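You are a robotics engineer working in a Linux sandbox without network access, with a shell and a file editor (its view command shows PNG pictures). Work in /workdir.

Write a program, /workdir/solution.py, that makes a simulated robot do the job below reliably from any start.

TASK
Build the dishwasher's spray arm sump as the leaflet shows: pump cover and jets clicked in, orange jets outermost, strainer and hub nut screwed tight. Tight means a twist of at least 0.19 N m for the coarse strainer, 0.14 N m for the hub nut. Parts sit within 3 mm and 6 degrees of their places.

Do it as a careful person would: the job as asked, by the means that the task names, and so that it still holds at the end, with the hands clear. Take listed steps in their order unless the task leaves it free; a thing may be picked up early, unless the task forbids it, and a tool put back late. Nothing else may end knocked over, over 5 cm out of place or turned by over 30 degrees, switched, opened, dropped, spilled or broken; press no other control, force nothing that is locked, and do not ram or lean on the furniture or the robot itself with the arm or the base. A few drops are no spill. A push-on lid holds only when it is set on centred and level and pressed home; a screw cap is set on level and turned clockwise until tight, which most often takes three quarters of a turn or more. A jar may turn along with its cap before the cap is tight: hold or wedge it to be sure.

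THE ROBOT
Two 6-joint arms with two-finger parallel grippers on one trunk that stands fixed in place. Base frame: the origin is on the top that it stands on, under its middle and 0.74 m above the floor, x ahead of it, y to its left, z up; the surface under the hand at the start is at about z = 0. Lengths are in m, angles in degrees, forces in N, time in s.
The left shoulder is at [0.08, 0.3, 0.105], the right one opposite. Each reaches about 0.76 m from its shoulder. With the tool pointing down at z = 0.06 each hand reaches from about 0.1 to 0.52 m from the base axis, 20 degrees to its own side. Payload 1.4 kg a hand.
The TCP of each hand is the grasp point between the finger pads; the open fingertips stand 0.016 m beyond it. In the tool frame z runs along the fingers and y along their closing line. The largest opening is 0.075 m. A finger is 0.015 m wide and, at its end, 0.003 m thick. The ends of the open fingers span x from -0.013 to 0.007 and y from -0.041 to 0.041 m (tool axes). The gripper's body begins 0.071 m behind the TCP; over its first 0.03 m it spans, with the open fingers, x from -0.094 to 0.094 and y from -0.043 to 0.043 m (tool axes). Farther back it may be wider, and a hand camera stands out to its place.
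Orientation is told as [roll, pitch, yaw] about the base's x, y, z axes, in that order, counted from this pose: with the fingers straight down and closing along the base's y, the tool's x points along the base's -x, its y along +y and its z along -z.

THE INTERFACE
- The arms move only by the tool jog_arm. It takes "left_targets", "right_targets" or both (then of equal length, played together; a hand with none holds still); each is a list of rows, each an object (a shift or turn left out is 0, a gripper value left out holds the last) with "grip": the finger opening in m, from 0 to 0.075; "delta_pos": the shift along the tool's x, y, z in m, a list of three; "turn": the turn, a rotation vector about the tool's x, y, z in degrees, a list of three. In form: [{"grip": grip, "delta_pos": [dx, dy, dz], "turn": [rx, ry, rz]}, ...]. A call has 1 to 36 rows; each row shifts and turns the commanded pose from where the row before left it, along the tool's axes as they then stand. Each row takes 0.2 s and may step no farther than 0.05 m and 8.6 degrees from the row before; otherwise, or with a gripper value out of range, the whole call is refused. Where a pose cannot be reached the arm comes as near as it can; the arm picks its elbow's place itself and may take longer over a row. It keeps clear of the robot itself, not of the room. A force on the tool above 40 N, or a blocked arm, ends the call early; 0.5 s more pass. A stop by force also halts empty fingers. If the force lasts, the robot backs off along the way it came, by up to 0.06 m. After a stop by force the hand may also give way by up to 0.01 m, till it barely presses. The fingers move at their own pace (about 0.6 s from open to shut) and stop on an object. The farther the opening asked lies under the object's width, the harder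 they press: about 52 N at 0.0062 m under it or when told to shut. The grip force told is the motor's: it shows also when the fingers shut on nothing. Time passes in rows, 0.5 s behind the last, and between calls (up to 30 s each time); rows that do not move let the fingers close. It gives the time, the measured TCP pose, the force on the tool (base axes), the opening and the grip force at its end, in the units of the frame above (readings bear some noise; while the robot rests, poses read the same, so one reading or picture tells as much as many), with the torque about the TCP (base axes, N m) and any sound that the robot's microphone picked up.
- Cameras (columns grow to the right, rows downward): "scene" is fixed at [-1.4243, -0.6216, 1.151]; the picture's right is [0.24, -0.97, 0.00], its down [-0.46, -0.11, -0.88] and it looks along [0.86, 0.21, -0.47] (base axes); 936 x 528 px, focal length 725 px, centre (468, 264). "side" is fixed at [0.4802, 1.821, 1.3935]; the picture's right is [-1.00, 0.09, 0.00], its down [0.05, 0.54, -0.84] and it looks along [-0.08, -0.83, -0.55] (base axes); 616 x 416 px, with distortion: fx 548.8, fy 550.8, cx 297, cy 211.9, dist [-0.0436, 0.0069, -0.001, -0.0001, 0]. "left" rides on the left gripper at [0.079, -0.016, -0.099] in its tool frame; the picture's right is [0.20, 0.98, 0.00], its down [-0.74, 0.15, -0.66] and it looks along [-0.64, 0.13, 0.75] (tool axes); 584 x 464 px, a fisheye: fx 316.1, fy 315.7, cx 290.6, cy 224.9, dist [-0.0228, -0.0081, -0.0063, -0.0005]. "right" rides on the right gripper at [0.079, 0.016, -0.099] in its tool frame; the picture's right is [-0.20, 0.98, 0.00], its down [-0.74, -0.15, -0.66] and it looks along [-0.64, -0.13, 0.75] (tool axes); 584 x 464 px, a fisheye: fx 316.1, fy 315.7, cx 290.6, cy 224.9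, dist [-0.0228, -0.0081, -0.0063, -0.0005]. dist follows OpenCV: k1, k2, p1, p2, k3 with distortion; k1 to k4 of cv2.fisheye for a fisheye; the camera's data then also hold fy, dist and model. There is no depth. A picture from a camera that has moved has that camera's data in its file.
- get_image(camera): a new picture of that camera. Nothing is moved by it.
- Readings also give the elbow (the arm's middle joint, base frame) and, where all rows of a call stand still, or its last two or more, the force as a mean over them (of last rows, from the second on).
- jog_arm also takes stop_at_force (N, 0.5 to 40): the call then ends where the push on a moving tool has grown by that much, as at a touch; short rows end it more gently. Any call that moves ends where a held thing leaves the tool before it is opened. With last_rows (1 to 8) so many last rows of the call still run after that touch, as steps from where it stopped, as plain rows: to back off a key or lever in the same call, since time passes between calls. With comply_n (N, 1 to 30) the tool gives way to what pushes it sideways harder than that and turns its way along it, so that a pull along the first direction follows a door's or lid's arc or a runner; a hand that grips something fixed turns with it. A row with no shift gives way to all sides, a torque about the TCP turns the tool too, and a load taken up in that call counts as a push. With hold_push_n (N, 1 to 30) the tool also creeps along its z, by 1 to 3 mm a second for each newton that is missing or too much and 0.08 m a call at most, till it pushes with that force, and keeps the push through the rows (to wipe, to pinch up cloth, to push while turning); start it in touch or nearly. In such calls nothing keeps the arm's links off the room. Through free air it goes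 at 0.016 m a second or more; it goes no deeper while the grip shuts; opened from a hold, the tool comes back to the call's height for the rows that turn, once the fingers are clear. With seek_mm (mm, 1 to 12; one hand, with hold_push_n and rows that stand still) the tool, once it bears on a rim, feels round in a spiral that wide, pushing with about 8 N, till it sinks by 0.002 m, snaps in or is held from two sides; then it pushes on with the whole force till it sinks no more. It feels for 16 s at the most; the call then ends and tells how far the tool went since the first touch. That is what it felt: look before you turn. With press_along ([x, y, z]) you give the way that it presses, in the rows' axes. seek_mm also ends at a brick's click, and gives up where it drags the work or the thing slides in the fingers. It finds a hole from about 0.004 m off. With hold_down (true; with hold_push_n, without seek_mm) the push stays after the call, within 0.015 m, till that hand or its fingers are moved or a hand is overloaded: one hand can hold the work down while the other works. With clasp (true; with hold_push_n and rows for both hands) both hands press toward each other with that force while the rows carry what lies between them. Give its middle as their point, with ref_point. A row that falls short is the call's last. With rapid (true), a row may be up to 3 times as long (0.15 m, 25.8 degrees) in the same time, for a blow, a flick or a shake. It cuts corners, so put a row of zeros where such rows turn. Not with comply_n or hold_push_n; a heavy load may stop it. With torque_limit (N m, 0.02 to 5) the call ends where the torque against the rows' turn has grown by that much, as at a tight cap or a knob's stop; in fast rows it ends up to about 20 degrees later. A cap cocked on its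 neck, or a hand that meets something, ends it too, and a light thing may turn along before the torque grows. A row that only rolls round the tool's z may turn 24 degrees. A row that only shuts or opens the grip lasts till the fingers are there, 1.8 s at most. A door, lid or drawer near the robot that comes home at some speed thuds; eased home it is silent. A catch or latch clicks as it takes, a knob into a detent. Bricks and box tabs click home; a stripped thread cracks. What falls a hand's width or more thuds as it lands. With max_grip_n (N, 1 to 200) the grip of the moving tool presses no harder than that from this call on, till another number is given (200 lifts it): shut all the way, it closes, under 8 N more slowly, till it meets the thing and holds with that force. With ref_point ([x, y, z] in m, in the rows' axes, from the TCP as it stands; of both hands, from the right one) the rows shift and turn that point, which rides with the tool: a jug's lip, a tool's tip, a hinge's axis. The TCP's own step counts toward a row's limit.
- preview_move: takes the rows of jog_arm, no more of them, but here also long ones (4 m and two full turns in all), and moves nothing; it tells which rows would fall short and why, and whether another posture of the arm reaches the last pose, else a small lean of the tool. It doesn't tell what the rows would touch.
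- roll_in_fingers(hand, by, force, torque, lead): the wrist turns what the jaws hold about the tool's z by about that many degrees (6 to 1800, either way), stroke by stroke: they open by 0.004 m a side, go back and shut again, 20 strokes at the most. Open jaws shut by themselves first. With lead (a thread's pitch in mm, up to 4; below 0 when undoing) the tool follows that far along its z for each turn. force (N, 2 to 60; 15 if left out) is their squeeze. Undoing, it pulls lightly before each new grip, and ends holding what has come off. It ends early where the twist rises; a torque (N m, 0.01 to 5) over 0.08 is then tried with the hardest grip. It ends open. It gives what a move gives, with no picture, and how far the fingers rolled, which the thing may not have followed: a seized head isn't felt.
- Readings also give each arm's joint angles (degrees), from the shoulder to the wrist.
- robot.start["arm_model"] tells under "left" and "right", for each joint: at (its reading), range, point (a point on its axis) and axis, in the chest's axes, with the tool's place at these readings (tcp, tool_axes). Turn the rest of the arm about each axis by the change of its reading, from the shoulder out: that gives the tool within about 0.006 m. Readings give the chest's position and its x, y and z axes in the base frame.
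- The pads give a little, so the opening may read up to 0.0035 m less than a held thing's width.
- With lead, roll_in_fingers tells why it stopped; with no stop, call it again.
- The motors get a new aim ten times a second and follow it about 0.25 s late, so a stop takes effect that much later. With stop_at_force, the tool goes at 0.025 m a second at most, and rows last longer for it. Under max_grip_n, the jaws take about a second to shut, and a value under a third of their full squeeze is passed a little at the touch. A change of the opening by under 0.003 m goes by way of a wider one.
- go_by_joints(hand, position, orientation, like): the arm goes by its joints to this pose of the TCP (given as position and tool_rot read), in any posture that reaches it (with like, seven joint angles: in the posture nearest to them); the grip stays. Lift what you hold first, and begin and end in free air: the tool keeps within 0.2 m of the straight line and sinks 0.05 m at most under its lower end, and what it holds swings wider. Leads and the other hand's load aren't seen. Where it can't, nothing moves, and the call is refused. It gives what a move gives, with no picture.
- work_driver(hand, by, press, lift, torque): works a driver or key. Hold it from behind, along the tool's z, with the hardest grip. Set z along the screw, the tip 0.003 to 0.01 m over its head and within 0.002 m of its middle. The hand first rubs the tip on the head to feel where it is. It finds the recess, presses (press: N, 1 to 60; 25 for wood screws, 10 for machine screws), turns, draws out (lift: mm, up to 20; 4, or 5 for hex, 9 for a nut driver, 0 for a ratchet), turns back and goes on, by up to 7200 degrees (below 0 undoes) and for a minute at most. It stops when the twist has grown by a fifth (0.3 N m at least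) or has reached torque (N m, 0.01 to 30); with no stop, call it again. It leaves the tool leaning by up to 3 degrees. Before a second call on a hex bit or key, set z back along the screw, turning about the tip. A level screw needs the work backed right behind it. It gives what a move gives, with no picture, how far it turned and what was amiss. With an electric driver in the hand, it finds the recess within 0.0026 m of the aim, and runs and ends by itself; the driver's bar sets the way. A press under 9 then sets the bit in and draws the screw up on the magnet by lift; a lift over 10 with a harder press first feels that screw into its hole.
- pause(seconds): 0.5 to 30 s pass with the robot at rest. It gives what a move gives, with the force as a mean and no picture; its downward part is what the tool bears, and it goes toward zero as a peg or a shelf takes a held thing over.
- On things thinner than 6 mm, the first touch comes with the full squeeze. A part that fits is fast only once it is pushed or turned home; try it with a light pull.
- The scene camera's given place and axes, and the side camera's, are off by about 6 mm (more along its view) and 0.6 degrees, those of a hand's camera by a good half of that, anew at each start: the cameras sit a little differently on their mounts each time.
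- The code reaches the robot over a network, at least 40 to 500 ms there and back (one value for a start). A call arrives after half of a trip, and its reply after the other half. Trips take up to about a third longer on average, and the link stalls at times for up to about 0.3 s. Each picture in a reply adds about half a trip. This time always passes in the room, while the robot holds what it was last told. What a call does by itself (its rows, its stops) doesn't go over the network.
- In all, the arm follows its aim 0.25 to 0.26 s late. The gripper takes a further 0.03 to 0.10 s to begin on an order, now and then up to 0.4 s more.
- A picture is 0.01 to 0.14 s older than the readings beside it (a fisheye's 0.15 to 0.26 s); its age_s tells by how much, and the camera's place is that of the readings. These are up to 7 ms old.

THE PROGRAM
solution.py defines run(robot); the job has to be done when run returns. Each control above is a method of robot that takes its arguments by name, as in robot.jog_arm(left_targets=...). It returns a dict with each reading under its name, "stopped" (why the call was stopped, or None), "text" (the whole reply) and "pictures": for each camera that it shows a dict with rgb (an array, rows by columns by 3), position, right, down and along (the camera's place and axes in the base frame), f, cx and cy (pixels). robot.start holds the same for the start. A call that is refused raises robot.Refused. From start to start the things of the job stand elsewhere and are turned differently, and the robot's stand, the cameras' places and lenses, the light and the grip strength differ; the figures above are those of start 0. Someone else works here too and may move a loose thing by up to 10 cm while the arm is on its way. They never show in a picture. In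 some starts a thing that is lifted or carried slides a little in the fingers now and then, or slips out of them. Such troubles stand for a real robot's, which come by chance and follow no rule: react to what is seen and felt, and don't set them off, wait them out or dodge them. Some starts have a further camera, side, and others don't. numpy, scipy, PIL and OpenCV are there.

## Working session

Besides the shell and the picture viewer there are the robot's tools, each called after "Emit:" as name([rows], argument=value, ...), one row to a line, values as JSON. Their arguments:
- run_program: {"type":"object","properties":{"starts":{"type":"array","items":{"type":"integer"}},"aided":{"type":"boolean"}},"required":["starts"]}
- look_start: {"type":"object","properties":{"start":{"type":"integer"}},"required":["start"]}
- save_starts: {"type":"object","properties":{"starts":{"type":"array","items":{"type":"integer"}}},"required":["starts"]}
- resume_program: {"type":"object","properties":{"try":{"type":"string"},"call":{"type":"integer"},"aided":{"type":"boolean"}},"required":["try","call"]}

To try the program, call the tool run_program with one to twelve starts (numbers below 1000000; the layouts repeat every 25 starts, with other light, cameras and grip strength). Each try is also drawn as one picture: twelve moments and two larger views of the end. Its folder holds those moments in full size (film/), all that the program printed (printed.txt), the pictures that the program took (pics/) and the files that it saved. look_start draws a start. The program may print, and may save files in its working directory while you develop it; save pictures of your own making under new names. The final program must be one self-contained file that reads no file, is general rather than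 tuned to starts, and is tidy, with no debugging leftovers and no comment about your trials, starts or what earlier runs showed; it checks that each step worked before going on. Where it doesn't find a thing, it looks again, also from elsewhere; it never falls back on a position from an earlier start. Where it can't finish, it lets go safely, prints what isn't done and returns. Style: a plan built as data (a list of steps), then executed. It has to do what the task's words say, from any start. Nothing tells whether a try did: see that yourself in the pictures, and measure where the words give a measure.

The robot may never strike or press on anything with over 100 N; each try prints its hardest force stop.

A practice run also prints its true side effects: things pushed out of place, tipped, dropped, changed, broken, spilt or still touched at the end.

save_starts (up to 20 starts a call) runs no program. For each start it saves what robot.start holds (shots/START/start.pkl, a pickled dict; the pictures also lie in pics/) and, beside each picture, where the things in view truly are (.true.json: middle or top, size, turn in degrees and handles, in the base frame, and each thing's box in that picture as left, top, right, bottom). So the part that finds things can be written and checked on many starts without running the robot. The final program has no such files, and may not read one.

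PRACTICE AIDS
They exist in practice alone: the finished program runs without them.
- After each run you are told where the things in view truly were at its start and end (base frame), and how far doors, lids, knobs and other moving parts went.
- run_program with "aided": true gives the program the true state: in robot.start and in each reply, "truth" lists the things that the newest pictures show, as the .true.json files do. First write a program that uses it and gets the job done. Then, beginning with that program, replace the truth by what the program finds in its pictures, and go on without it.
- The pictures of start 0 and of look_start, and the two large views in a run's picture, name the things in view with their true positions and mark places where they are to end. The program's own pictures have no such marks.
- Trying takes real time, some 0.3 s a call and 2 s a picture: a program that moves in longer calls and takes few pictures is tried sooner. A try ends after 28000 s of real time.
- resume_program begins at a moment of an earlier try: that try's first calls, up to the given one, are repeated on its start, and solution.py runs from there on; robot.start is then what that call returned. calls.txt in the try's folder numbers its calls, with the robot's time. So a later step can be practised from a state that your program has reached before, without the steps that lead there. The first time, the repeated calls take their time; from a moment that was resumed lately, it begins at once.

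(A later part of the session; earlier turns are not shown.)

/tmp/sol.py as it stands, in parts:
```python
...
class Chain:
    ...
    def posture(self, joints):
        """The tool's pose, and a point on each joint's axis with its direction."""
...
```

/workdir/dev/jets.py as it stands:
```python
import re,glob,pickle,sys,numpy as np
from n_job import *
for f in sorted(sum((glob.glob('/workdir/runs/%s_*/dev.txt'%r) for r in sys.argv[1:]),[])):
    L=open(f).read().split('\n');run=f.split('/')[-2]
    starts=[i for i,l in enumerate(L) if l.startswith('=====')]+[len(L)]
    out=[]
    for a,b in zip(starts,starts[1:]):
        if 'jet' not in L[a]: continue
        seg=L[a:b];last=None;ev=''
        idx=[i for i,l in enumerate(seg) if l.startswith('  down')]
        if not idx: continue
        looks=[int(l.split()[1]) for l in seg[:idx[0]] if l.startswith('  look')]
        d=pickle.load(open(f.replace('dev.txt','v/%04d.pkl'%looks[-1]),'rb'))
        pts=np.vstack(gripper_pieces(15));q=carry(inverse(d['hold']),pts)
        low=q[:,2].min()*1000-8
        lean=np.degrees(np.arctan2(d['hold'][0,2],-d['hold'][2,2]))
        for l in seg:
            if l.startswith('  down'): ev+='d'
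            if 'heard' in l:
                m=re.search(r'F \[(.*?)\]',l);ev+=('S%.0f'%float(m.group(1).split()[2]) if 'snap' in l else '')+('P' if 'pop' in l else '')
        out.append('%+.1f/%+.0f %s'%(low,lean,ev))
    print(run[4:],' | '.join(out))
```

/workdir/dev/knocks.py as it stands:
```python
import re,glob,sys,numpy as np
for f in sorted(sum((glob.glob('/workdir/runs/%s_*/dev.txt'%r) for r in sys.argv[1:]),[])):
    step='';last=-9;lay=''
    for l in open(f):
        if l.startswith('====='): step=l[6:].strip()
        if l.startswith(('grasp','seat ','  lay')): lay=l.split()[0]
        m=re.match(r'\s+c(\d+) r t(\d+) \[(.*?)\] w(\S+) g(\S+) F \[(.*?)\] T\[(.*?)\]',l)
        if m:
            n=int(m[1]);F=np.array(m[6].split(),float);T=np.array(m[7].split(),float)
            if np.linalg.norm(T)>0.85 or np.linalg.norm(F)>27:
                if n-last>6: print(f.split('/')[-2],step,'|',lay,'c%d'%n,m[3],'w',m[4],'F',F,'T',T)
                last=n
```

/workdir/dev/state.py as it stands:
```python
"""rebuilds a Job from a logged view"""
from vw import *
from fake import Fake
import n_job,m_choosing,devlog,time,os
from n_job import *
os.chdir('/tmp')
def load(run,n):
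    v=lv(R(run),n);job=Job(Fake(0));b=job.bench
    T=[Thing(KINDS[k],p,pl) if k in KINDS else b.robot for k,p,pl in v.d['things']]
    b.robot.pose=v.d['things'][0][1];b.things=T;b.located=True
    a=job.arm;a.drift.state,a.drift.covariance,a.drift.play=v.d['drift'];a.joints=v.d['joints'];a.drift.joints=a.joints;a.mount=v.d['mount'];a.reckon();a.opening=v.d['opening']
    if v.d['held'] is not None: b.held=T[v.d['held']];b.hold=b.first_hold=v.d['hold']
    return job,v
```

Emit:
run_program(starts=[188,165,192,193,185,195,179,183,194,184,198,190], aided=true)

```text
start 188: the program ran to its end; ended at 1714 s after 1014 calls; force stops 0; side effects: none; picture: runs/022_start188/film.png
truly, at the start (base frame, m): pump impeller middle [0.38, -0.454, 0.03], turned 39.0 degrees; check valve middle [0.323, -0.5, 0.035], turned -90.0 degrees; steel screen middle [0.373, 0.195, 0.039], turned 0.0 degrees; fine filter middle [0.481, -0.36, 0.049], turned -90.0 degrees; thrust washer middle [0.263, -0.498, 0.028], turned -90.0 degrees; new spray arm middle [0.191, -0.181, 0.008], turned -88.0 degrees; pump cover middle [0.391, -0.345, 0.032], turned -90.0 degrees; coarse strainer middle [0.441, -0.604, 0.026], turned -148.0 degrees; hub nut middle [0.36, -0.554, 0.016], turned 174.0 degrees; drive jet middle [0.265, -0.403, 0.033], turned -90.0 degrees; wash jet middle [0.323, -0.355, 0.033], turned -90.0 degrees; wash jet middle [0.323, -0.451, 0.033], turned -90.0 degrees; wash jet middle [0.265, -0.355, 0.033], turned -90.0 degrees; wash jet middle [0.265, -0.451, 0.033], turned -90.0 degrees; drive jet middle [0.323, -0.403, 0.033], turned -90.0 degrees; steel brush cup middle [0.253, -0.61, 0.043], turned 0.0 degrees
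truly, at the end (base frame, m): pump impeller middle [0.433, -0.227, 0.038], turned -93.0 degrees; check valve middle [0.388, -0.162, 0.045], turned 106.0 degrees; steel screen middle [0.427, -0.16, 0.081], turned -90.0 degrees; fine filter middle [0.418, -0.085, 0.057], turned -80.0 degrees; thrust washer middle [0.461, -0.159, 0.114], turned -84.0 degrees; new spray arm middle [0.461, -0.159, 0.124], turned 90.0 degrees; pump cover middle [0.434, -0.227, 0.043], turned -57.0 degrees; coarse strainer middle [0.419, -0.085, 0.079], turned 74.0 degrees; hub nut middle [0.461, -0.159, 0.144], turned 4.0 degrees; drive jet middle [0.461, -0.291, 0.135], turned -28.0 degrees; wash jet middle [0.461, -0.251, 0.135], turned -25.0 degrees; wash jet middle [0.461, -0.107, 0.136], turned 0.0 degrees; wash jet middle [0.461, -0.211, 0.135], turned -14.0 degrees; wash jet middle [0.461, -0.067, 0.136], turned -14.0 degrees; drive jet middle [0.462, -0.027, 0.136], turned 51.0 degrees; small soap bottle middle [0.338, -0.615, 0.059], turned -90.0 degrees
screw the coarse strainer: the fingers do not get round the coarse strainer
screw the coarse strainer: the coarse strainer has turned in the fingers
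The sump is built.

start 165: the program ran to its end; ended at 1577 s after 898 calls; force stops 0; side effects: none; picture: runs/022_start165/film.png
truly, at the start (base frame, m): pump impeller middle [0.209, -0.314, 0.02], turned 148.0 degrees; check valve middle [0.323, -0.5, 0.035], turned -90.0 degrees; steel screen middle [0.373, 0.195, 0.039], turned 0.0 degrees; fine filter middle [0.481, -0.36, 0.049], turned -90.0 degrees; thrust washer middle [0.263, -0.498, 0.028], turned -90.0 degrees; new spray arm middle [0.273, -0.17, 0.026], turned -90.0 degrees; pump cover middle [0.18, -0.376, 0.014], turned -174.0 degrees; coarse strainer middle [0.453, -0.567, 0.031], turned 2.0 degrees; hub nut middle [0.447, -0.49, 0.029], turned 95.0 degrees; drive jet middle [0.265, -0.403, 0.033], turned -90.0 degrees; wash jet middle [0.323, -0.355, 0.033], turned -90.0 degrees; wash jet middle [0.323, -0.451, 0.033], turned -90.0 degrees; wash jet middle [0.265, -0.355, 0.033], turned -90.0 degrees; wash jet middle [0.265, -0.451, 0.033], turned -90.0 degrees; drive jet middle [0.323, -0.403, 0.033], turned -90.0 degrees; steel brush cup middle [0.253, -0.61, 0.043], turned 0.0 degrees
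truly, at the end (base frame, m): steel screen middle [0.432, -0.159, 0.081], turned -91.0 degrees; fine filter middle [0.421, -0.086, 0.057], turned -79.0 degrees; new spray arm middle [0.463, -0.161, 0.124], turned 91.0 degrees; coarse strainer middle [0.422, -0.086, 0.079], turned 163.0 degrees; hub nut middle [0.463, -0.16, 0.144], turned -178.0 degrees; drive jet middle [0.462, -0.029, 0.136], turned 24.0 degrees; wash jet middle [0.463, -0.109, 0.136], turned -18.0 degrees; wash jet middle [0.464, -0.213, 0.135], turned -2.0 degrees; wash jet middle [0.463, -0.069, 0.136], turned -51.0 degrees; wash jet middle [0.464, -0.253, 0.135], turned -1.0 degrees; drive jet middle [0.465, -0.293, 0.135], turned 2.0 degrees; dishwasher sump middle [0.431, -0.16, 0.083], turned -90.0 degrees; small soap bottle middle [0.338, -0.615, 0.059], turned -90.0 degrees; sump board middle [0.373, -0.14, 0.017], turned -90.0 degrees; steel brush cup middle [0.253, -0.61, 0.043], turned 0.0 degrees; dish towel middle [0.512, 0.315, 0.021], its own corners [[0.38, 0.371, 0.003], [0.47, 0.332, 0.001], [0.645, 0.288, 0.002], [0.507, 0.222, 0.0]], 22% lying open
insert the impeller: the impeller is not where it was
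click the pump cover: the pump cover has turned in the fingers
The sump is built.

start 192: the program ran to its end; ended at 1417 s after 854 calls; force stops 0; side effects: none; picture: runs/022_start192/film.png
truly, at the start (base frame, m): pump impeller middle [0.427, -0.579, 0.012], turned -70.0 degrees; check valve middle [0.323, -0.5, 0.035], turned -90.0 degrees; steel screen middle [0.373, 0.195, 0.039], turned 0.0 degrees; fine filter middle [0.481, -0.36, 0.049], turned -90.0 degrees; thrust washer middle [0.263, -0.498, 0.028], turned -90.0 degrees; new spray arm middle [0.273, -0.17, 0.026], turned -90.0 degrees; pump cover middle [0.17, -0.213, 0.014], turned -11.0 degrees; coarse strainer middle [0.424, -0.46, 0.049], turned -100.0 degrees; hub nut middle [0.197, -0.495, 0.016], turned 67.0 degrees; drive jet middle [0.265, -0.403, 0.033], turned -90.0 degrees; wash jet middle [0.323, -0.355, 0.033], turned -90.0 degrees; wash jet middle [0.323, -0.451, 0.033], turned -90.0 degrees; wash jet middle [0.265, -0.355, 0.033], turned -90.0 degrees; wash jet middle [0.265, -0.451, 0.033], turned -90.0 degrees; drive jet middle [0.323, -0.403, 0.033], turned -90.0 degrees; steel brush cup middle [0.253, -0.61, 0.043], turned 0.0 degrees
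truly, at the end (base frame, m): pump impeller middle [0.434, -0.228, 0.038], turned -34.0 degrees; check valve middle [0.39, -0.163, 0.045], turned 115.0 degrees; steel screen middle [0.429, -0.158, 0.081], turned -90.0 degrees; fine filter middle [0.42, -0.086, 0.057], turned -68.0 degrees; thrust washer middle [0.462, -0.16, 0.114], turned -54.0 degrees; new spray arm middle [0.462, -0.159, 0.124], turned -90.0 degrees; pump cover middle [0.435, -0.228, 0.042], turned -100.0 degrees; coarse strainer middle [0.42, -0.086, 0.079], turned -115.0 degrees; hub nut middle [0.462, -0.16, 0.144], turned -40.0 degrees; drive jet middle [0.463, -0.291, 0.135], turned -31.0 degrees; wash jet middle [0.462, -0.067, 0.136], turned -174.0 degrees; wash jet middle [0.462, -0.211, 0.135], turned -154.0 degrees; wash jet middle [0.463, -0.251, 0.135], turned -73.0 degrees; wash jet middle [0.462, -0.107, 0.135], turned 26.0 degrees; drive jet middle [0.462, -0.027, 0.136], turned 54.0 degrees; small soap bottle middle [0.338, -0.615, 0.059], turned -90.0 degrees
screw the hub nut: the hub nut is not where it was
The sump is built.

start 193: the program ran to its end; ended at 1399 s after 800 calls; force stops 0; side effects: none; picture: runs/022_start193/film.png
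truly, at the start (base frame, m): pump impeller middle [0.183, -0.508, 0.012], turned 16.0 degrees; check valve middle [0.323, -0.5, 0.035], turned -90.0 degrees; steel screen middle [0.373, 0.195, 0.039], turned 0.0 degrees; fine filter middle [0.481, -0.36, 0.049], turned -90.0 degrees; thrust washer middle [0.263, -0.498, 0.028], turned -90.0 degrees; new spray arm middle [0.196, -0.05, 0.023], turned 136.0 degrees; pump cover middle [0.487, -0.558, 0.014], turned -54.0 degrees; coarse strainer middle [0.478, -0.46, 0.049], turned -90.0 degrees; hub nut middle [0.152, -0.297, 0.011], turned -94.0 degrees; drive jet middle [0.265, -0.403, 0.033], turned -90.0 degrees; wash jet middle [0.323, -0.355, 0.033], turned -90.0 degrees; wash jet middle [0.323, -0.451, 0.033], turned -90.0 degrees; wash jet middle [0.265, -0.355, 0.033], turned -90.0 degrees; wash jet middle [0.265, -0.451, 0.033], turned -90.0 degrees; drive jet middle [0.323, -0.403, 0.033], turned -90.0 degrees; steel brush cup middle [0.253, -0.61, 0.043], turned 0.0 degrees
truly, at the end (base frame, m): steel screen middle [0.433, -0.162, 0.081], turned -90.0 degrees; fine filter middle [0.422, -0.085, 0.057], turned -94.0 degrees; new spray arm middle [0.464, -0.161, 0.124], turned 90.0 degrees; coarse strainer middle [0.422, -0.086, 0.079], turned -16.0 degrees; hub nut middle [0.464, -0.16, 0.144], turned 179.0 degrees; drive jet middle [0.463, -0.029, 0.136], turned -15.0 degrees; wash jet middle [0.463, -0.069, 0.136], turned -106.0 degrees; wash jet middle [0.464, -0.109, 0.136], turned -85.0 degrees; wash jet middle [0.465, -0.253, 0.135], turned 3.0 degrees; wash jet middle [0.464, -0.213, 0.135], turned 26.0 degrees; drive jet middle [0.465, -0.293, 0.135], turned -47.0 degrees; dishwasher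 sump middle [0.432, -0.16, 0.083], turned -90.0 degrees; sump board middle [0.373, -0.14, 0.017], turned -90.0 degrees; steel brush cup middle [0.253, -0.61, 0.043], turned 0.0 degrees; dish towel middle [0.511, 0.315, 0.021], its own corners [[0.38, 0.371, 0.003], [0.47, 0.332, 0.001], [0.645, 0.288, 0.002], [0.507, 0.222, 0.0]], 23% lying open; spray arm sump leaflet middle [0.643, -0.125, 0.133], turned -90.0 degrees
The sump is built.

start 185: the program ran to its end; ended at 1651 s after 908 calls; force stops 0; side effects: none; picture: runs/022_start185/film.png
truly, at the start (base frame, m): pump impeller middle [0.398, -0.425, 0.03], turned -90.0 degrees; check valve middle [0.323, -0.5, 0.035], turned -90.0 degrees; steel screen middle [0.373, 0.195, 0.039], turned 0.0 degrees; fine filter middle [0.481, -0.36, 0.049], turned -90.0 degrees; thrust washer middle [0.263, -0.498, 0.028], turned -90.0 degrees; new spray arm middle [0.179, -0.157, 0.008], turned 94.0 degrees; pump cover middle [0.382, -0.497, 0.032], turned -173.0 degrees; coarse strainer middle [0.491, -0.589, 0.026], turned -164.0 degrees; hub nut middle [0.198, -0.412, 0.011], turned 15.0 degrees; drive jet middle [0.265, -0.403, 0.033], turned -90.0 degrees; wash jet middle [0.323, -0.355, 0.033], turned -90.0 degrees; wash jet middle [0.323, -0.451, 0.033], turned -90.0 degrees; wash jet middle [0.265, -0.355, 0.033], turned -90.0 degrees; wash jet middle [0.265, -0.451, 0.033], turned -90.0 degrees; drive jet middle [0.323, -0.403, 0.033], turned -90.0 degrees; steel brush cup middle [0.253, -0.61, 0.043], turned 0.0 degrees
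truly, at the end (base frame, m): pump impeller middle [0.434, -0.228, 0.038], turned -89.0 degrees; check valve middle [0.389, -0.163, 0.045], turned -35.0 degrees; steel screen middle [0.427, -0.16, 0.081], turned -90.0 degrees; fine filter middle [0.419, -0.084, 0.057], turned -110.0 degrees; thrust washer middle [0.462, -0.159, 0.114], turned -95.0 degrees; new spray arm middle [0.462, -0.159, 0.124], turned 90.0 degrees; pump cover middle [0.434, -0.227, 0.042], turned 139.0 degrees; coarse strainer middle [0.419, -0.085, 0.079], turned -13.0 degrees; hub nut middle [0.461, -0.159, 0.144], turned 26.0 degrees; drive jet middle [0.462, -0.027, 0.136], turned -27.0 degrees; wash jet middle [0.462, -0.107, 0.135], turned -74.0 degrees; wash jet middle [0.461, -0.211, 0.135], turned -13.0 degrees; wash jet middle [0.461, -0.251, 0.135], turned -124.0 degrees; wash jet middle [0.462, -0.067, 0.136], turned 38.0 degrees; drive jet middle [0.461, -0.291, 0.135], turned -27.0 degrees; dishwasher sump middle [0.429, -0.159, 0.083], turned -90.0 degrees
insert the impeller: the fine filter has been moved
The sump is built.

start 195: the program ran to its end; ended at 1583 s after 804 calls; force stops 0; side effects: none; picture: runs/022_start195/film.png
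truly, at the start (base frame, m): pump impeller middle [0.202, -0.533, 0.012], turned 78.0 degrees; check valve middle [0.323, -0.5, 0.035], turned -90.0 degrees; steel screen middle [0.373, 0.195, 0.039], turned 0.0 degrees; fine filter middle [0.481, -0.36, 0.049], turned -90.0 degrees; thrust washer middle [0.263, -0.498, 0.028], turned -90.0 degrees; new spray arm middle [0.25, -0.184, 0.026], turned 106.0 degrees; pump cover middle [0.408, -0.41, 0.032], turned 174.0 degrees; coarse strainer middle [0.432, -0.596, 0.027], turned -2.0 degrees; hub nut middle [0.18, -0.41, 0.011], turned -131.0 degrees; drive jet middle [0.265, -0.403, 0.033], turned -90.0 degrees; wash jet middle [0.323, -0.355, 0.033], turned -90.0 degrees; wash jet middle [0.323, -0.451, 0.033], turned -90.0 degrees; wash jet middle [0.265, -0.355, 0.033], turned -90.0 degrees; wash jet middle [0.265, -0.451, 0.033], turned -90.0 degrees; drive jet middle [0.323, -0.403, 0.033], turned -90.0 degrees; steel brush cup middle [0.253, -0.61, 0.043], turned 0.0 degrees
truly, at the end (base frame, m): steel screen middle [0.429, -0.159, 0.081], turned -90.0 degrees; fine filter middle [0.42, -0.085, 0.057], turned -63.0 degrees; new spray arm middle [0.462, -0.16, 0.124], turned 90.0 degrees; pump cover middle [0.434, -0.227, 0.043], turned 177.0 degrees; coarse strainer middle [0.42, -0.085, 0.079], turned 59.0 degrees; hub nut middle [0.462, -0.159, 0.144], turned 35.0 degrees; drive jet middle [0.461, -0.292, 0.135], turned 4.0 degrees; wash jet middle [0.463, -0.068, 0.136], turned -3.0 degrees; wash jet middle [0.462, -0.212, 0.135], turned -106.0 degrees; wash jet middle [0.462, -0.108, 0.136], turned -33.0 degrees; wash jet middle [0.461, -0.252, 0.135], turned 16.0 degrees; drive jet middle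 [0.463, -0.028, 0.136], turned 16.0 degrees; small soap bottle middle [0.338, -0.615, 0.059], turned -90.0 degrees; dishwasher sump middle [0.43, -0.159, 0.083], turned -90.0 degrees; steel brush cup middle [0.253, -0.61, 0.043], turned 0.0 degrees; sump board middle [0.372, -0.14, 0.017], turned -90.0 degrees
screw the coarse strainer: the arm was stopped: stopped in row 6 (right hand): the arm was blocked; the commanded pose is now the measured one
The sump is built.

start 179: the program ran to its end; ended at 1493 s after 871 calls; force stops 0; side effects: none; picture: runs/022_start179/film.png
truly, at the start (base frame, m): pump impeller middle [0.207, -0.422, 0.02], turned 83.0 degrees; check valve middle [0.323, -0.5, 0.035], turned -90.0 degrees; steel screen middle [0.373, 0.195, 0.039], turned 0.0 degrees; fine filter middle [0.481, -0.36, 0.049], turned -90.0 degrees; thrust washer middle [0.263, -0.498, 0.028], turned -90.0 degrees; new spray arm middle [0.239, -0.124, 0.026], turned 57.0 degrees; pump cover middle [0.391, -0.345, 0.032], turned -90.0 degrees; coarse strainer middle [0.497, -0.6, 0.027], turned -175.0 degrees; hub nut middle [0.444, -0.439, 0.029], turned -137.0 degrees; drive jet middle [0.265, -0.403, 0.033], turned -90.0 degrees; wash jet middle [0.323, -0.355, 0.033], turned -90.0 degrees; wash jet middle [0.323, -0.451, 0.033], turned -90.0 degrees; wash jet middle [0.265, -0.355, 0.033], turned -90.0 degrees; wash jet middle [0.265, -0.451, 0.033], turned -90.0 degrees; drive jet middle [0.323, -0.403, 0.033], turned -90.0 degrees; steel brush cup middle [0.253, -0.61, 0.043], turned 0.0 degrees
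truly, at the end (base frame, m): pump impeller middle [0.434, -0.228, 0.038], turned -29.0 degrees; steel screen middle [0.429, -0.159, 0.081], turned -89.0 degrees; fine filter middle [0.42, -0.085, 0.057], turned -64.0 degrees; new spray arm middle [0.462, -0.16, 0.124], turned 90.0 degrees; pump cover middle [0.435, -0.227, 0.043], turned -92.0 degrees; coarse strainer middle [0.42, -0.085, 0.079], turned -125.0 degrees; hub nut middle [0.462, -0.159, 0.144], turned -47.0 degrees; drive jet middle [0.462, -0.028, 0.136], turned 26.0 degrees; wash jet middle [0.462, -0.252, 0.135], turned -1.0 degrees; wash jet middle [0.462, -0.108, 0.136], turned -66.0 degrees; wash jet middle [0.462, -0.068, 0.136], turned 26.0 degrees; wash jet middle [0.462, -0.212, 0.135], turned -2.0 degrees; drive jet middle [0.462, -0.292, 0.135], turned 0.0 degrees; small soap bottle middle [0.338, -0.615, 0.059], turned -90.0 degrees; dishwasher sump middle [0.43, -0.159, 0.083], turned -90.0 degrees; steel brush cup middle [0.253, -0.61, 0.043], turned 0.0 degrees
screw the coarse strainer: the jaws have not shut on the coarse strainer
The sump is built.

start 183: the program ran to its end; ended at 1408 s after 873 calls; force stops 0; side effects: none; picture: runs/022_start183/film.png
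truly, at the start (base frame, m): pump impeller middle [0.482, -0.562, 0.012], turned 46.0 degrees; check valve middle [0.323, -0.5, 0.035], turned -90.0 degrees; steel screen middle [0.373, 0.195, 0.039], turned 0.0 degrees; fine filter middle [0.481, -0.36, 0.049], turned -90.0 degrees; thrust washer middle [0.263, -0.498, 0.028], turned -90.0 degrees; new spray arm middle [0.186, -0.142, 0.019], turned 104.0 degrees; pump cover middle [0.403, -0.38, 0.032], turned -98.0 degrees; coarse strainer middle [0.383, -0.513, 0.049], turned -21.0 degrees; hub nut middle [0.201, -0.412, 0.011], turned 59.0 degrees; drive jet middle [0.265, -0.403, 0.033], turned -90.0 degrees; wash jet middle [0.323, -0.355, 0.033], turned -90.0 degrees; wash jet middle [0.323, -0.451, 0.033], turned -90.0 degrees; wash jet middle [0.265, -0.355, 0.033], turned -90.0 degrees; wash jet middle [0.265, -0.451, 0.033], turned -90.0 degrees; drive jet middle [0.323, -0.403, 0.033], turned -90.0 degrees; steel brush cup middle [0.253, -0.61, 0.043], turned 0.0 degrees
truly, at the end (base frame, m): pump impeller middle [0.434, -0.228, 0.039], turned -100.0 degrees; check valve middle [0.39, -0.163, 0.045], turned -33.0 degrees; steel screen middle [0.43, -0.16, 0.081], turned -90.0 degrees; fine filter middle [0.419, -0.086, 0.058], turned -45.0 degrees; thrust washer middle [0.462, -0.161, 0.115], turned -69.0 degrees; new spray arm middle [0.462, -0.161, 0.125], turned 90.0 degrees; pump cover middle [0.435, -0.228, 0.043], turned 81.0 degrees; coarse strainer middle [0.42, -0.086, 0.08], turned -17.0 degrees; hub nut middle [0.462, -0.16, 0.144], turned 90.0 degrees; drive jet middle [0.461, -0.029, 0.136], turned 36.0 degrees; wash jet middle [0.463, -0.253, 0.136], turned 0.0 degrees; wash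 jet middle [0.462, -0.109, 0.136], turned -115.0 degrees; wash jet middle [0.461, -0.069, 0.136], turned 34.0 degrees; wash jet middle [0.463, -0.213, 0.136], turned -51.0 degrees; drive jet middle [0.463, -0.293, 0.135], turned 16.0 degrees; dishwasher sump middle [0.43, -0.16, 0.083], turned -90.0 degrees
click the pump cover: the fine filter has been moved
The sump is built.

start 194: the program ran to its end; ended at 1581 s after 819 calls; force stops 0; side effects: none; picture: runs/022_start194/film.png
truly, at the start (base frame, m): pump impeller middle [0.406, -0.558, 0.012], turned 27.0 degrees; check valve middle [0.323, -0.5, 0.035], turned -90.0 degrees; steel screen middle [0.373, 0.195, 0.039], turned 0.0 degrees; fine filter middle [0.481, -0.36, 0.049], turned -90.0 degrees; thrust washer middle [0.263, -0.498, 0.028], turned -90.0 degrees; new spray arm middle [0.208, -0.07, 0.023], turned 114.0 degrees; pump cover middle [0.408, -0.363, 0.032], turned 12.0 degrees; coarse strainer middle [0.478, -0.46, 0.049], turned -90.0 degrees; hub nut middle [0.369, -0.481, 0.029], turned 7.0 degrees; drive jet middle [0.265, -0.403, 0.033], turned -90.0 degrees; wash jet middle [0.323, -0.355, 0.033], turned -90.0 degrees; wash jet middle [0.323, -0.451, 0.033], turned -90.0 degrees; wash jet middle [0.265, -0.355, 0.033], turned -90.0 degrees; wash jet middle [0.265, -0.451, 0.033], turned -90.0 degrees; drive jet middle [0.323, -0.403, 0.033], turned -90.0 degrees; steel brush cup middle [0.253, -0.61, 0.043], turned 0.0 degrees
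truly, at the end (base frame, m): steel screen middle [0.429, -0.159, 0.081], turned -90.0 degrees; fine filter middle [0.42, -0.085, 0.057], turned -75.0 degrees; new spray arm middle [0.462, -0.16, 0.124], turned 90.0 degrees; coarse strainer middle [0.42, -0.086, 0.079], turned -15.0 degrees; hub nut middle [0.462, -0.16, 0.144], turned 83.0 degrees; drive jet middle [0.462, -0.028, 0.136], turned 33.0 degrees; wash jet middle [0.463, -0.252, 0.135], turned 7.0 degrees; wash jet middle [0.462, -0.108, 0.136], turned 99.0 degrees; wash jet middle [0.462, -0.068, 0.136], turned 17.0 degrees; wash jet middle [0.463, -0.212, 0.135], turned 8.0 degrees; drive jet middle [0.463, -0.292, 0.135], turned 6.0 degrees; dishwasher sump middle [0.43, -0.16, 0.083], turned -90.0 degrees; steel brush cup middle [0.253, -0.61, 0.043], turned 0.0 degrees; sump board middle [0.373, -0.14, 0.017], turned -90.0 degrees; dish towel middle [0.511, 0.316, 0.022], its own corners [[0.38, 0.371, 0.003], [0.47, 0.332, 0.001], [0.645, 0.288, 0.002], [0.508, 0.222, 0.0]], 22% lying open; spray arm sump leaflet middle [0.643, -0.131, 0.133], turned -88.0 degrees
insert the steel screen: the steel screen has left the fingers
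screw the coarse strainer: the coarse strainer is not where it was
The sump is built.

start 184: the program ran to its end; ended at 1266 s after 767 calls; force stops 0; side effects: none; picture: runs/022_start184/film.png
truly, at the start (base frame, m): pump impeller middle [0.491, -0.427, 0.03], turned 7.0 degrees; check valve middle [0.323, -0.5, 0.035], turned -90.0 degrees; steel screen middle [0.373, 0.195, 0.039], turned 0.0 degrees; fine filter middle [0.481, -0.36, 0.049], turned -90.0 degrees; thrust washer middle [0.263, -0.498, 0.028], turned -90.0 degrees; new spray arm middle [0.198, -0.142, 0.021], turned 109.0 degrees; pump cover middle [0.391, -0.345, 0.032], turned -90.0 degrees; coarse strainer middle [0.187, -0.449, 0.031], turned 31.0 degrees; hub nut middle [0.425, -0.548, 0.011], turned -46.0 degrees; drive jet middle [0.265, -0.403, 0.033], turned -90.0 degrees; wash jet middle [0.323, -0.355, 0.033], turned -90.0 degrees; wash jet middle [0.323, -0.451, 0.033], turned -90.0 degrees; wash jet middle [0.265, -0.355, 0.033], turned -90.0 degrees; wash jet middle [0.265, -0.451, 0.033], turned -90.0 degrees; drive jet middle [0.323, -0.403, 0.033], turned -90.0 degrees; steel brush cup middle [0.253, -0.61, 0.043], turned 0.0 degrees
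truly, at the end (base frame, m): steel screen middle [0.429, -0.16, 0.081], turned -90.0 degrees; fine filter middle [0.42, -0.086, 0.058], turned -76.0 degrees; new spray arm middle [0.463, -0.161, 0.125], turned 90.0 degrees; coarse strainer middle [0.421, -0.086, 0.079], turned 67.0 degrees; hub nut middle [0.463, -0.16, 0.144], turned 60.0 degrees; drive jet middle [0.463, -0.029, 0.136], turned -2.0 degrees; wash jet middle [0.463, -0.253, 0.135], turned -28.0 degrees; wash jet middle [0.463, -0.213, 0.136], turned 32.0 degrees; wash jet middle [0.463, -0.069, 0.136], turned -35.0 degrees; wash jet middle [0.463, -0.109, 0.136], turned 12.0 degrees; drive jet middle [0.463, -0.293, 0.135], turned 5.0 degrees; small soap bottle middle [0.338, -0.615, 0.059], turned -90.0 degrees; dishwasher sump middle [0.431, -0.16, 0.083], turned -90.0 degrees; steel brush cup middle [0.253, -0.61, 0.043], turned 0.0 degrees; sump board middle [0.373, -0.14, 0.018], turned -90.0 degrees; dish towel middle [0.512, 0.315, 0.021], its own corners [[0.38, 0.371, 0.003], [0.47, 0.332, 0.001], [0.645, 0.288, 0.002], [0.507, 0.222, 0.0]], 23% lying open
insert the spray arm: the spray arm is not where it was
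The sump is built.

start 198: the program ran to its end; ended at 1269 s after 792 calls; force stops 0; side effects: none; picture: runs/022_start198/film.png
truly, at the start (base frame, m): pump impeller middle [0.179, -0.474, 0.012], turned -124.0 degrees; check valve middle [0.323, -0.5, 0.035], turned -90.0 degrees; steel screen middle [0.373, 0.195, 0.039], turned 0.0 degrees; fine filter middle [0.481, -0.36, 0.049], turned -90.0 degrees; thrust washer middle [0.263, -0.498, 0.028], turned -90.0 degrees; new spray arm middle [0.217, -0.182, 0.025], turned 118.0 degrees; pump cover middle [0.38, -0.5, 0.032], turned -12.0 degrees; coarse strainer middle [0.478, -0.46, 0.049], turned -90.0 degrees; hub nut middle [0.165, -0.385, 0.011], turned -22.0 degrees; drive jet middle [0.265, -0.403, 0.033], turned -90.0 degrees; wash jet middle [0.323, -0.355, 0.033], turned -90.0 degrees; wash jet middle [0.323, -0.451, 0.033], turned -90.0 degrees; wash jet middle [0.265, -0.355, 0.033], turned -90.0 degrees; wash jet middle [0.265, -0.451, 0.033], turned -90.0 degrees; drive jet middle [0.323, -0.403, 0.033], turned -90.0 degrees; steel brush cup middle [0.253, -0.61, 0.043], turned 0.0 degrees
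truly, at the end (base frame, m): steel screen middle [0.428, -0.16, 0.081], turned -90.0 degrees; fine filter middle [0.419, -0.086, 0.057], turned -91.0 degrees; new spray arm middle [0.462, -0.16, 0.124], turned 90.0 degrees; pump cover middle [0.435, -0.227, 0.042], turned -42.0 degrees; coarse strainer middle [0.42, -0.086, 0.079], turned -123.0 degrees; hub nut middle [0.462, -0.16, 0.144], turned -39.0 degrees; drive jet middle [0.463, -0.028, 0.136], turned -28.0 degrees; wash jet middle [0.463, -0.068, 0.136], turned -98.0 degrees; wash jet middle [0.462, -0.212, 0.135], turned -65.0 degrees; wash jet middle [0.462, -0.252, 0.135], turned -41.0 degrees; wash jet middle [0.462, -0.108, 0.135], turned -14.0 degrees; drive jet middle [0.462, -0.292, 0.135], turned -66.0 degrees; dishwasher sump middle [0.43, -0.16, 0.083], turned -90.0 degrees; small soap bottle middle [0.338, -0.615, 0.059], turned -90.0 degrees; sump board middle [0.373, -0.14, 0.017], turned -90.0 degrees; steel brush cup middle [0.253, -0.61, 0.043], turned 0.0 degrees
The sump is built.

start 190: the program ran to its end; ended at 1475 s after 866 calls; force stops 0; side effects: none; picture: runs/022_start190/film.png
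truly, at the start (base frame, m): pump impeller middle [0.209, -0.314, 0.02], turned 148.0 degrees; check valve middle [0.323, -0.5, 0.035], turned -90.0 degrees; steel screen middle [0.373, 0.195, 0.039], turned 0.0 degrees; fine filter middle [0.481, -0.36, 0.049], turned -90.0 degrees; thrust washer middle [0.263, -0.498, 0.028], turned -90.0 degrees; new spray arm middle [0.273, -0.17, 0.026], turned -90.0 degrees; pump cover middle [0.18, -0.376, 0.014], turned -174.0 degrees; coarse strainer middle [0.453, -0.567, 0.031], turned 2.0 degrees; hub nut middle [0.447, -0.49, 0.029], turned 95.0 degrees; drive jet middle [0.265, -0.403, 0.033], turned -90.0 degrees; wash jet middle [0.323, -0.355, 0.033], turned -90.0 degrees; wash jet middle [0.323, -0.451, 0.033], turned -90.0 degrees; wash jet middle [0.265, -0.355, 0.033], turned -90.0 degrees; wash jet middle [0.265, -0.451, 0.033], turned -90.0 degrees; drive jet middle [0.323, -0.403, 0.033], turned -90.0 degrees; steel brush cup middle [0.253, -0.61, 0.043], turned 0.0 degrees
truly, at the end (base frame, m): pump impeller middle [0.434, -0.228, 0.039], turned 177.0 degrees; steel screen middle [0.429, -0.159, 0.081], turned -90.0 degrees; fine filter middle [0.419, -0.085, 0.058], turned -63.0 degrees; new spray arm middle [0.462, -0.16, 0.125], turned -90.0 degrees; pump cover middle [0.435, -0.227, 0.043], turned 177.0 degrees; coarse strainer middle [0.42, -0.086, 0.08], turned 165.0 degrees; hub nut middle [0.462, -0.16, 0.144], turned -175.0 degrees; drive jet middle [0.461, -0.028, 0.136], turned 33.0 degrees; wash jet middle [0.463, -0.252, 0.136], turned -120.0 degrees; wash jet middle [0.463, -0.212, 0.136], turned 29.0 degrees; wash jet middle [0.462, -0.068, 0.136], turned 159.0 degrees; wash jet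 middle [0.462, -0.108, 0.136], turned 111.0 degrees; drive jet middle [0.463, -0.292, 0.135], turned 7.0 degrees; dishwasher sump middle [0.43, -0.16, 0.083], turned -90.0 degrees; steel brush cup middle [0.253, -0.61, 0.043], turned 0.0 degrees; sump board middle [0.373, -0.14, 0.018], turned -90.0 degrees
click the blue jet: the blue jet has turned in the fingers
The sump is built.
```

```bash
cd /workdir; cp -r src old/src_022; grep -l crack runs/02*/dev.txt; grep -h -o "heard: [^|]*" runs/022_*/dev.txt | sed 's/[0-9.]\+/N/g' | sort | uniq -c | sort -rn | head; python3 dev/knocks.py 022; dev/py jets.py 022; W=190 dev/ar 022_start195 1 26 3
```

```text
     84 heard: snap
      1 heard: snap 
      1 heard: pop
022_start179 screw coarse strainer 0 | grasp c212 288.2 71.1 71.7 w 54.0 F [-1.7  1.1  6. ] T [-0.08  0.84  0.21]
022_start184 screw coarse strainer 0 | grasp c281 420.7 -82.5 112.2 w 41.2 F [-6.1 -6.9 -0.2] T [ 0.57 -0.18  0.76]
022_start185 screw coarse strainer 0 | grasp c321 312.0 50.4 73.3 w 54.5 F [-1.3 -3.4  8.9] T [-0.14  1.06  0.33]
022_start188 screw coarse strainer 0 | grasp c223 437.9 -372.2 59.4 w 74.3 F [-2.9  3.7 12.7] T [ 1.12  0.03 -0.17]
022_start192 screw coarse strainer 0 | grasp c270 420.6 -88.0 115.2 w 41.0 F [-6.7 -6.3  0.3] T [ 0.32 -0.21  0.84]
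022_start193 screw coarse strainer 0 | grasp c263 424.1 -94.0 112.6 w 11.7 F [-3.5 -6.8 -2.2] T [0.31 0.08 0.83]
022_start198 screw coarse strainer 0 | grasp c272 415.3 -93.1 110.1 w 41.3 F [-6.2 -8.2 -3. ] T [ 0.73 -0.38  0.71]
start165 +3.0/-20 dS4 | +3.2/-25 dS7 | +2.1/-20 dS6 | +2.4/-29 S3d | +2.7/-20 dS5 | +1.6/-30 dS7
start179 +3.7/-19 dS6 | +2.9/-25 dS5 | +2.6/-19 dS6 | +3.4/-30 dS6 | +4.9/-20 dS6 | +3.1/-29 dS10
start183 +2.8/-19 dS6 | +3.1/-25 dS5 | +4.2/-19 dS6 | +3.4/-24 dS8 | +2.8/-20 dS6 | +2.3/-30 ddS3
start184 +5.2/-20 dS18 | +2.8/-25 dS6 | +3.6/-20 dS6 | +3.2/-30 dS8 | +4.9/-20 dS8 | +3.0/-30 dS6
start185 +3.3/-20 dS5 | +2.2/-25 dS4 | +4.2/-20 dS3 | +4.5/-25 dS7 | +3.4/-20 dS4 | +2.1/-29 dS5
start188 +2.7/-25 dS7 | +3.6/-20 dS8 | +2.7/-30 dS4 | +4.2/-20 dS9 | +3.3/-30 dS21 | +4.2/-20 dS5
start190 +3.4/-20 dS6 | +0.9/-25 dS13PdS3 | +4.3/-20 dS4 | +3.0/-60 dS4 | +1.8/-19 dS6 | +2.0/-30 dS11
start192 +3.3/-20 S6d | +4.5/-25 dS6 | +5.2/-21 dS3 | +3.1/-30 dS7 | +3.3/-19 dS6 | +3.5/-30 S-1d
start193 +4.6/-20 dS6 | +1.5/-25 dS7 | +4.4/-20 dS5 | +3.0/-25 dS6 | +3.4/-19 dS6 | +1.7/-30 S4d
start194 +7.3/-20 S5d | +3.1/-25 dS6 | +4.8/-20 dS6 | +3.2/-25 S4d | +2.4/-21 dS4 | +3.9/-30 dS4
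start195 +2.6/-20 dS7 | +2.7/-24 S4d | +3.1/-20 dS4 | +2.0/-30 dS4 | +4.2/-20 dS6 | +2.9/-30 dS6
start198 +4.8/-20 S4d | +3.2/-25 S1d | +3.3/-19 dS3 | +3.1/-25 dS4 | +5.0/-21 dS8 | +3.4/-30 dS5
 probe got 22 22.06 [0 0 0]
 c156 r t283 [415.9 -88.5 104] w54.1 g46 F [6.4 3.1 2.2] 
 probe got 13 13.35 [0 0 0]
 c157 r t285 [415.7 -88.4 96] w54.1 g45 F [6.8 3.6 1.7] 
 probe got 4 5.36 [0 0 0]
 c158 r t287 [415.4 -88.6 90.5] w54.1 g46 F [6.8 3.6 3.1] 
 probe got -2.50 -0.13 [0 0 0]
 down -0.13
 c159 r t288 [415.4 -88.5 90.7] w54.1 g45 F [4.5 3 1.1] 
 hold 0.68 101 0.70 103 centre [-1.1 -0.2 10.5] turn [-0 0.5 0]
 look 160 0.56 150 moved [1 -0.2 -0.7] [0 -0.1 -0] TRUE [420 -86 58] tilt 0 yaw -62 err [0.2 -2 -2]
 sight steel screen 0.75 115 by [0.4 0.1 -0.4] [0.1 -0.1 -0] at [428.4 -162 79.2] TRUE [430 -160 81] tilt 0 yaw -90 err [-2 -2.1 -1.5]
 seat off [0.6 -0.2 -0.3] [-0.1 -0.2 -0.1]
 c161 r t290 [416.4 -88.6 90] w54.1 g45 F [5 2.3 1.1] 
 c162 r t292 [416.2 -88.4 89.7] w74.9 g0 F [0.2 -0.2 -0.1] {'max_grip_n': 200} 
 c163 r t294 [408.3 -93 113.7] w74.9 g0 F [-0.2 -1.6 -3.4] 
 look 164 0.58 176 moved [-0.1 -0.1 -0.4] [-0.1 0 -0.1] 
 sight fine filter 0.79 150 by [-0.5 -0.1 0.3] [0 -0 0] at [419.2 -88 56.6] TRUE [420 -86 57] tilt 0 yaw -62 err [-0.4 -1.8 -0.7]
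 SEATED [-0.5 -0.1 0.3]
===== screw coarse strainer 0
 lay 201.51 True [320 55 51.8] axis [20.8 0 97.8]
grasp coarse strainer width 55.40 tool z [13.4 3 -99.1] joints [-46.7 55.7 29.3 91 6.8 -42.6]
 c165 r t302 [415.5 -606.2 131] w62 g0 F [-6.8 6.3 -4.3] 
 look 166 0.99 22 moved [0 0 0] [0 0 0] 
 sight coarse strainer 0.83 106 by [0.5 0.3 -0.7] [1.3 -0 0.8] at [423 -598.8 25.5] TRUE [432 -596 27] tilt 83 yaw -2 err [-9.5 -3.1 -0.9]
 c167 r t305 [426.1 -616.3 58.8] w62 g0 F [3.3 -4.2 1.4] the right forearm leant on something, up to 18 N | stopped in row 6 (right hand): the arm was blocked; 
TROUBLE the arm was stopped: stopped in row 6 (right hand): the arm was blocked;  
===== screw coarse strainer 1
 c168 r t310 [352.3 -194.3 239.5] w62 g0 F [1.4 -1.9 1.8] 
 look 169 0.73 543 moved [1.3 -0.9 -0.1] [-0 0.1 -0.1] 
```

```bash
cd /workdir; grep -c "leant on" runs/02[12]_*/dev.txt | xargs; grep -h "leant on" runs/02[12]_*/dev.txt | cut -c1-250; cat > /tmp/q15.py <<'E'
from state import *
np.set_printoptions(precision=0,suppress=True,linewidth=200)
job,v=load('022_start195',166);a=job.arm;b=job.bench
for t in b.things: print(t.kind.name,t.middle*1000)
j=np.array([-46.7,55.7,29.3,91,6.8,-42.6]);print(a.chain.posture(j)[1]*1000)
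print(a.joints,a.chain.posture(a.joints)[1]*1000)
for t in v.d['truth']: print(t)
E
dev/py /tmp/q15.py; sed -n '/^def bottle_shape/,/^def /p;/^def cup_shape/,/^def /p' src/g_parts.py; ls runs/022_start195/film
```

```text
runs/021_start129/dev.txt:0 runs/021_start133/dev.txt:0 runs/021_start135/dev.txt:0 runs/021_start138/dev.txt:0 runs/021_start139/dev.txt:0 runs/021_start140/dev.txt:0 runs/021_start141/dev.txt:0 runs/021_start142/dev.txt:0 runs/021_start143/dev.txt:0 runs/021_start145/dev.txt:0 runs/021_start176/dev.txt:0 runs/021_start197/dev.txt:0 runs/022_start165/dev.txt:0 runs/022_start179/dev.txt:0 runs/022_start183/dev.txt:0 runs/022_start184/dev.txt:0 runs/022_start185/dev.txt:0 runs/022_start188/dev.txt:0 runs/022_start190/dev.txt:0 runs/022_start192/dev.txt:0 runs/022_start193/dev.txt:0 runs/022_start194/dev.txt:0 runs/022_start195/dev.txt:1 runs/022_start198/dev.txt:0
    c167 r t305 [426.1 -616.3 58.8] w62.0 g0 F [3.3 -4.2 1.4] T[0.03 0.08 -0.01] lag [-0.4 1.3 -1.3 0.4 0.6 0.8]  the right forearm leant on something, up to 18 N | stopped in row 6 (right hand): the arm was blocked; the commanded pose is now the mea
robot [ -1.   4. 200.]
tub [ 428. -162.   72.]
board [ 428. -162.   16.]
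back [ 428. -162.  135.]
steel screen [ 428. -162.   79.]
spray arm [ 247. -184.   26.]
cup [ 243. -609.   46.]
bottle [ 328. -615.   63.]
fine filter [419. -88.  57.]
pump cover [ 432. -231.   43.]
coarse strainer [ 422. -599.   26.]
impeller [ 433. -230.   39.]
check valve [ 388. -164.   44.]
hub nut [ 173. -408.   13.]
thrust washer [ 255. -498.   30.]
blue jet [ 315. -452.   35.]
blue jet [ 259. -354.   34.]
blue jet [ 258. -450.   34.]
blue jet [ 317. -356.   34.]
orange jet [ 258. -402.   34.]
orange jet [ 316. -403.   34.]
[[  60. -300.    0.]
 [  74. -315.  105.]
 [ 223. -473.  254.]
 [ 396. -656.  276.]
 [ 399. -660.  202.]
 [ 399. -660.  202.]]
[-46.  48.  23.  97.   6. -42.] [[  60. -300.    0.]
 [  74. -314.  105.]
 [ 210. -454.  283.]
 [ 376. -624.  367.]
 [ 388. -635.  295.]
 [ 388. -635.  295.]]
{'name': 'check valve', 'centre': [0.39, -0.162, 0.045], 'size': [0.02, 0.02, 0.029], 'yaw': 105.0, 'tilt': 0, 'foot_top_z': [0.03, 0.059]}
{'name': 'steel screen', 'centre': [0.43, -0.16, 0.081], 'size': [0.238, 0.148, 0.025], 'yaw': -90.0, 'tilt': 0, 'foot_top_z': [0.068, 0.093]}
{'name': 'fine filter', 'centre': [0.42, -0.086, 0.057], 'size': [0.056, 0.056, 0.062], 'yaw': -62.0, 'tilt': 0, 'foot_top_z': [0.026, 0.088]}
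{'name': 'thrust washer', 'centre': [0.263, -0.498, 0.028], 'size': [0.032, 0.032, 0.004], 'yaw': -90.0, 'tilt': 0, 'foot_top_z': [0.026, 0.03]}
{'name': 'new spray arm', 'centre': [0.25, -0.184, 0.026], 'size': [0.3, 0.044, 0.016], 'yaw': 106.0, 'tilt': 0, 'foot_top_z': [0.018, 0.034]}
{'name': 'pump cover', 'centre': [0.436, -0.228, 0.043], 'size': [0.055, 0.055, 0.028], 'yaw': 178.0, 'tilt': 0, 'foot_top_z': [0.028, 0.057]}
{'name': 'coarse strainer', 'centre': [0.432, -0.596, 0.027], 'size': [0.056, 0.056, 0.061], 'yaw': -2.0, 'tilt': 83, 'foot_top_z': [-0.013, 0.067]}
{'name': 'hub nut', 'centre': [0.18, -0.41, 0.011], 'size': [0.032, 0.032, 0.022], 'yaw': -131.0, 'tilt': 0, 'foot_top_z': [0.0, 0.022]}
{'name': 'drive jet', 'centre': [0.265, -0.403, 0.033], 'size': [0.016, 0.016, 0.022], 'yaw': -90.0, 'tilt': 0, 'foot_top_z': [0.022, 0.044]}
{'name': 'wash jet', 'centre': [0.323, -0.355, 0.033], 'size': [0.016, 0.016, 0.022], 'yaw': -90.0, 'tilt': 0, 'foot_top_z': [0.022, 0.044]}
{'name': 'wash jet', 'centre': [0.323, -0.451, 0.033], 'size': [0.016, 0.016, 0.022], 'yaw': -90.0, 'tilt': 0, 'foot_top_z': [0.022, 0.044]}
{'name': 'wash jet', 'centre': [0.265, -0.355, 0.033], 'size': [0.016, 0.016, 0.022], 'yaw': -90.0, 'tilt': 0, 'foot_top_z': [0.022, 0.044]}
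{'name': 'wash jet', 'centre': [0.265, -0.451, 0.033], 'size': [0.016, 0.016, 0.022], 'yaw': -90.0, 'tilt': 0, 'foot_top_z': [0.022, 0.044]}
{'name': 'drive jet', 'centre': [0.323, -0.403, 0.033], 'size': [0.016, 0.016, 0.022], 'yaw': -90.0, 'tilt': 0, 'foot_top_z': [0.022, 0.044]}
{'name': 'small soap bottle', 'centre': [0.338, -0.615, 0.059], 'size': [0.042, 0.042, 0.118], 'yaw': -90.0, 'tilt': 0, 'foot_top_z': [0.0, 0.118]}
{'name': 'steel brush cup', 'centre': [0.253, -0.61, 0.043], 'size': [0.055, 0.055, 0.085], 'yaw': 0.0, 'tilt': 0, 'foot_top_z': [0.0, 0.085]}
def cup_shape():
    shape = Shape().lathe([(27.5, 0), (27.5, 85)], EITHER, bore=26, crease=LIGHT)
    return shape.hole(26, 85)


def bottle_shape():
def bottle_shape():
    shape = Shape().lathe([(21, 0), (21, 80), (17, 88), (11.5, 93)], EITHER)
    return shape.lathe([(11.5, 93), (11.5, 107), (7, 107), (7, 117)], BLACK)
00_0s.png
01_61s.png
02_118s.png
03_166s.png
04_232s.png
05_328s.png
06_553s.png
07_762s.png
08_941s.png
09_1110s.png
10_1369s.png
11_1583s.png
```

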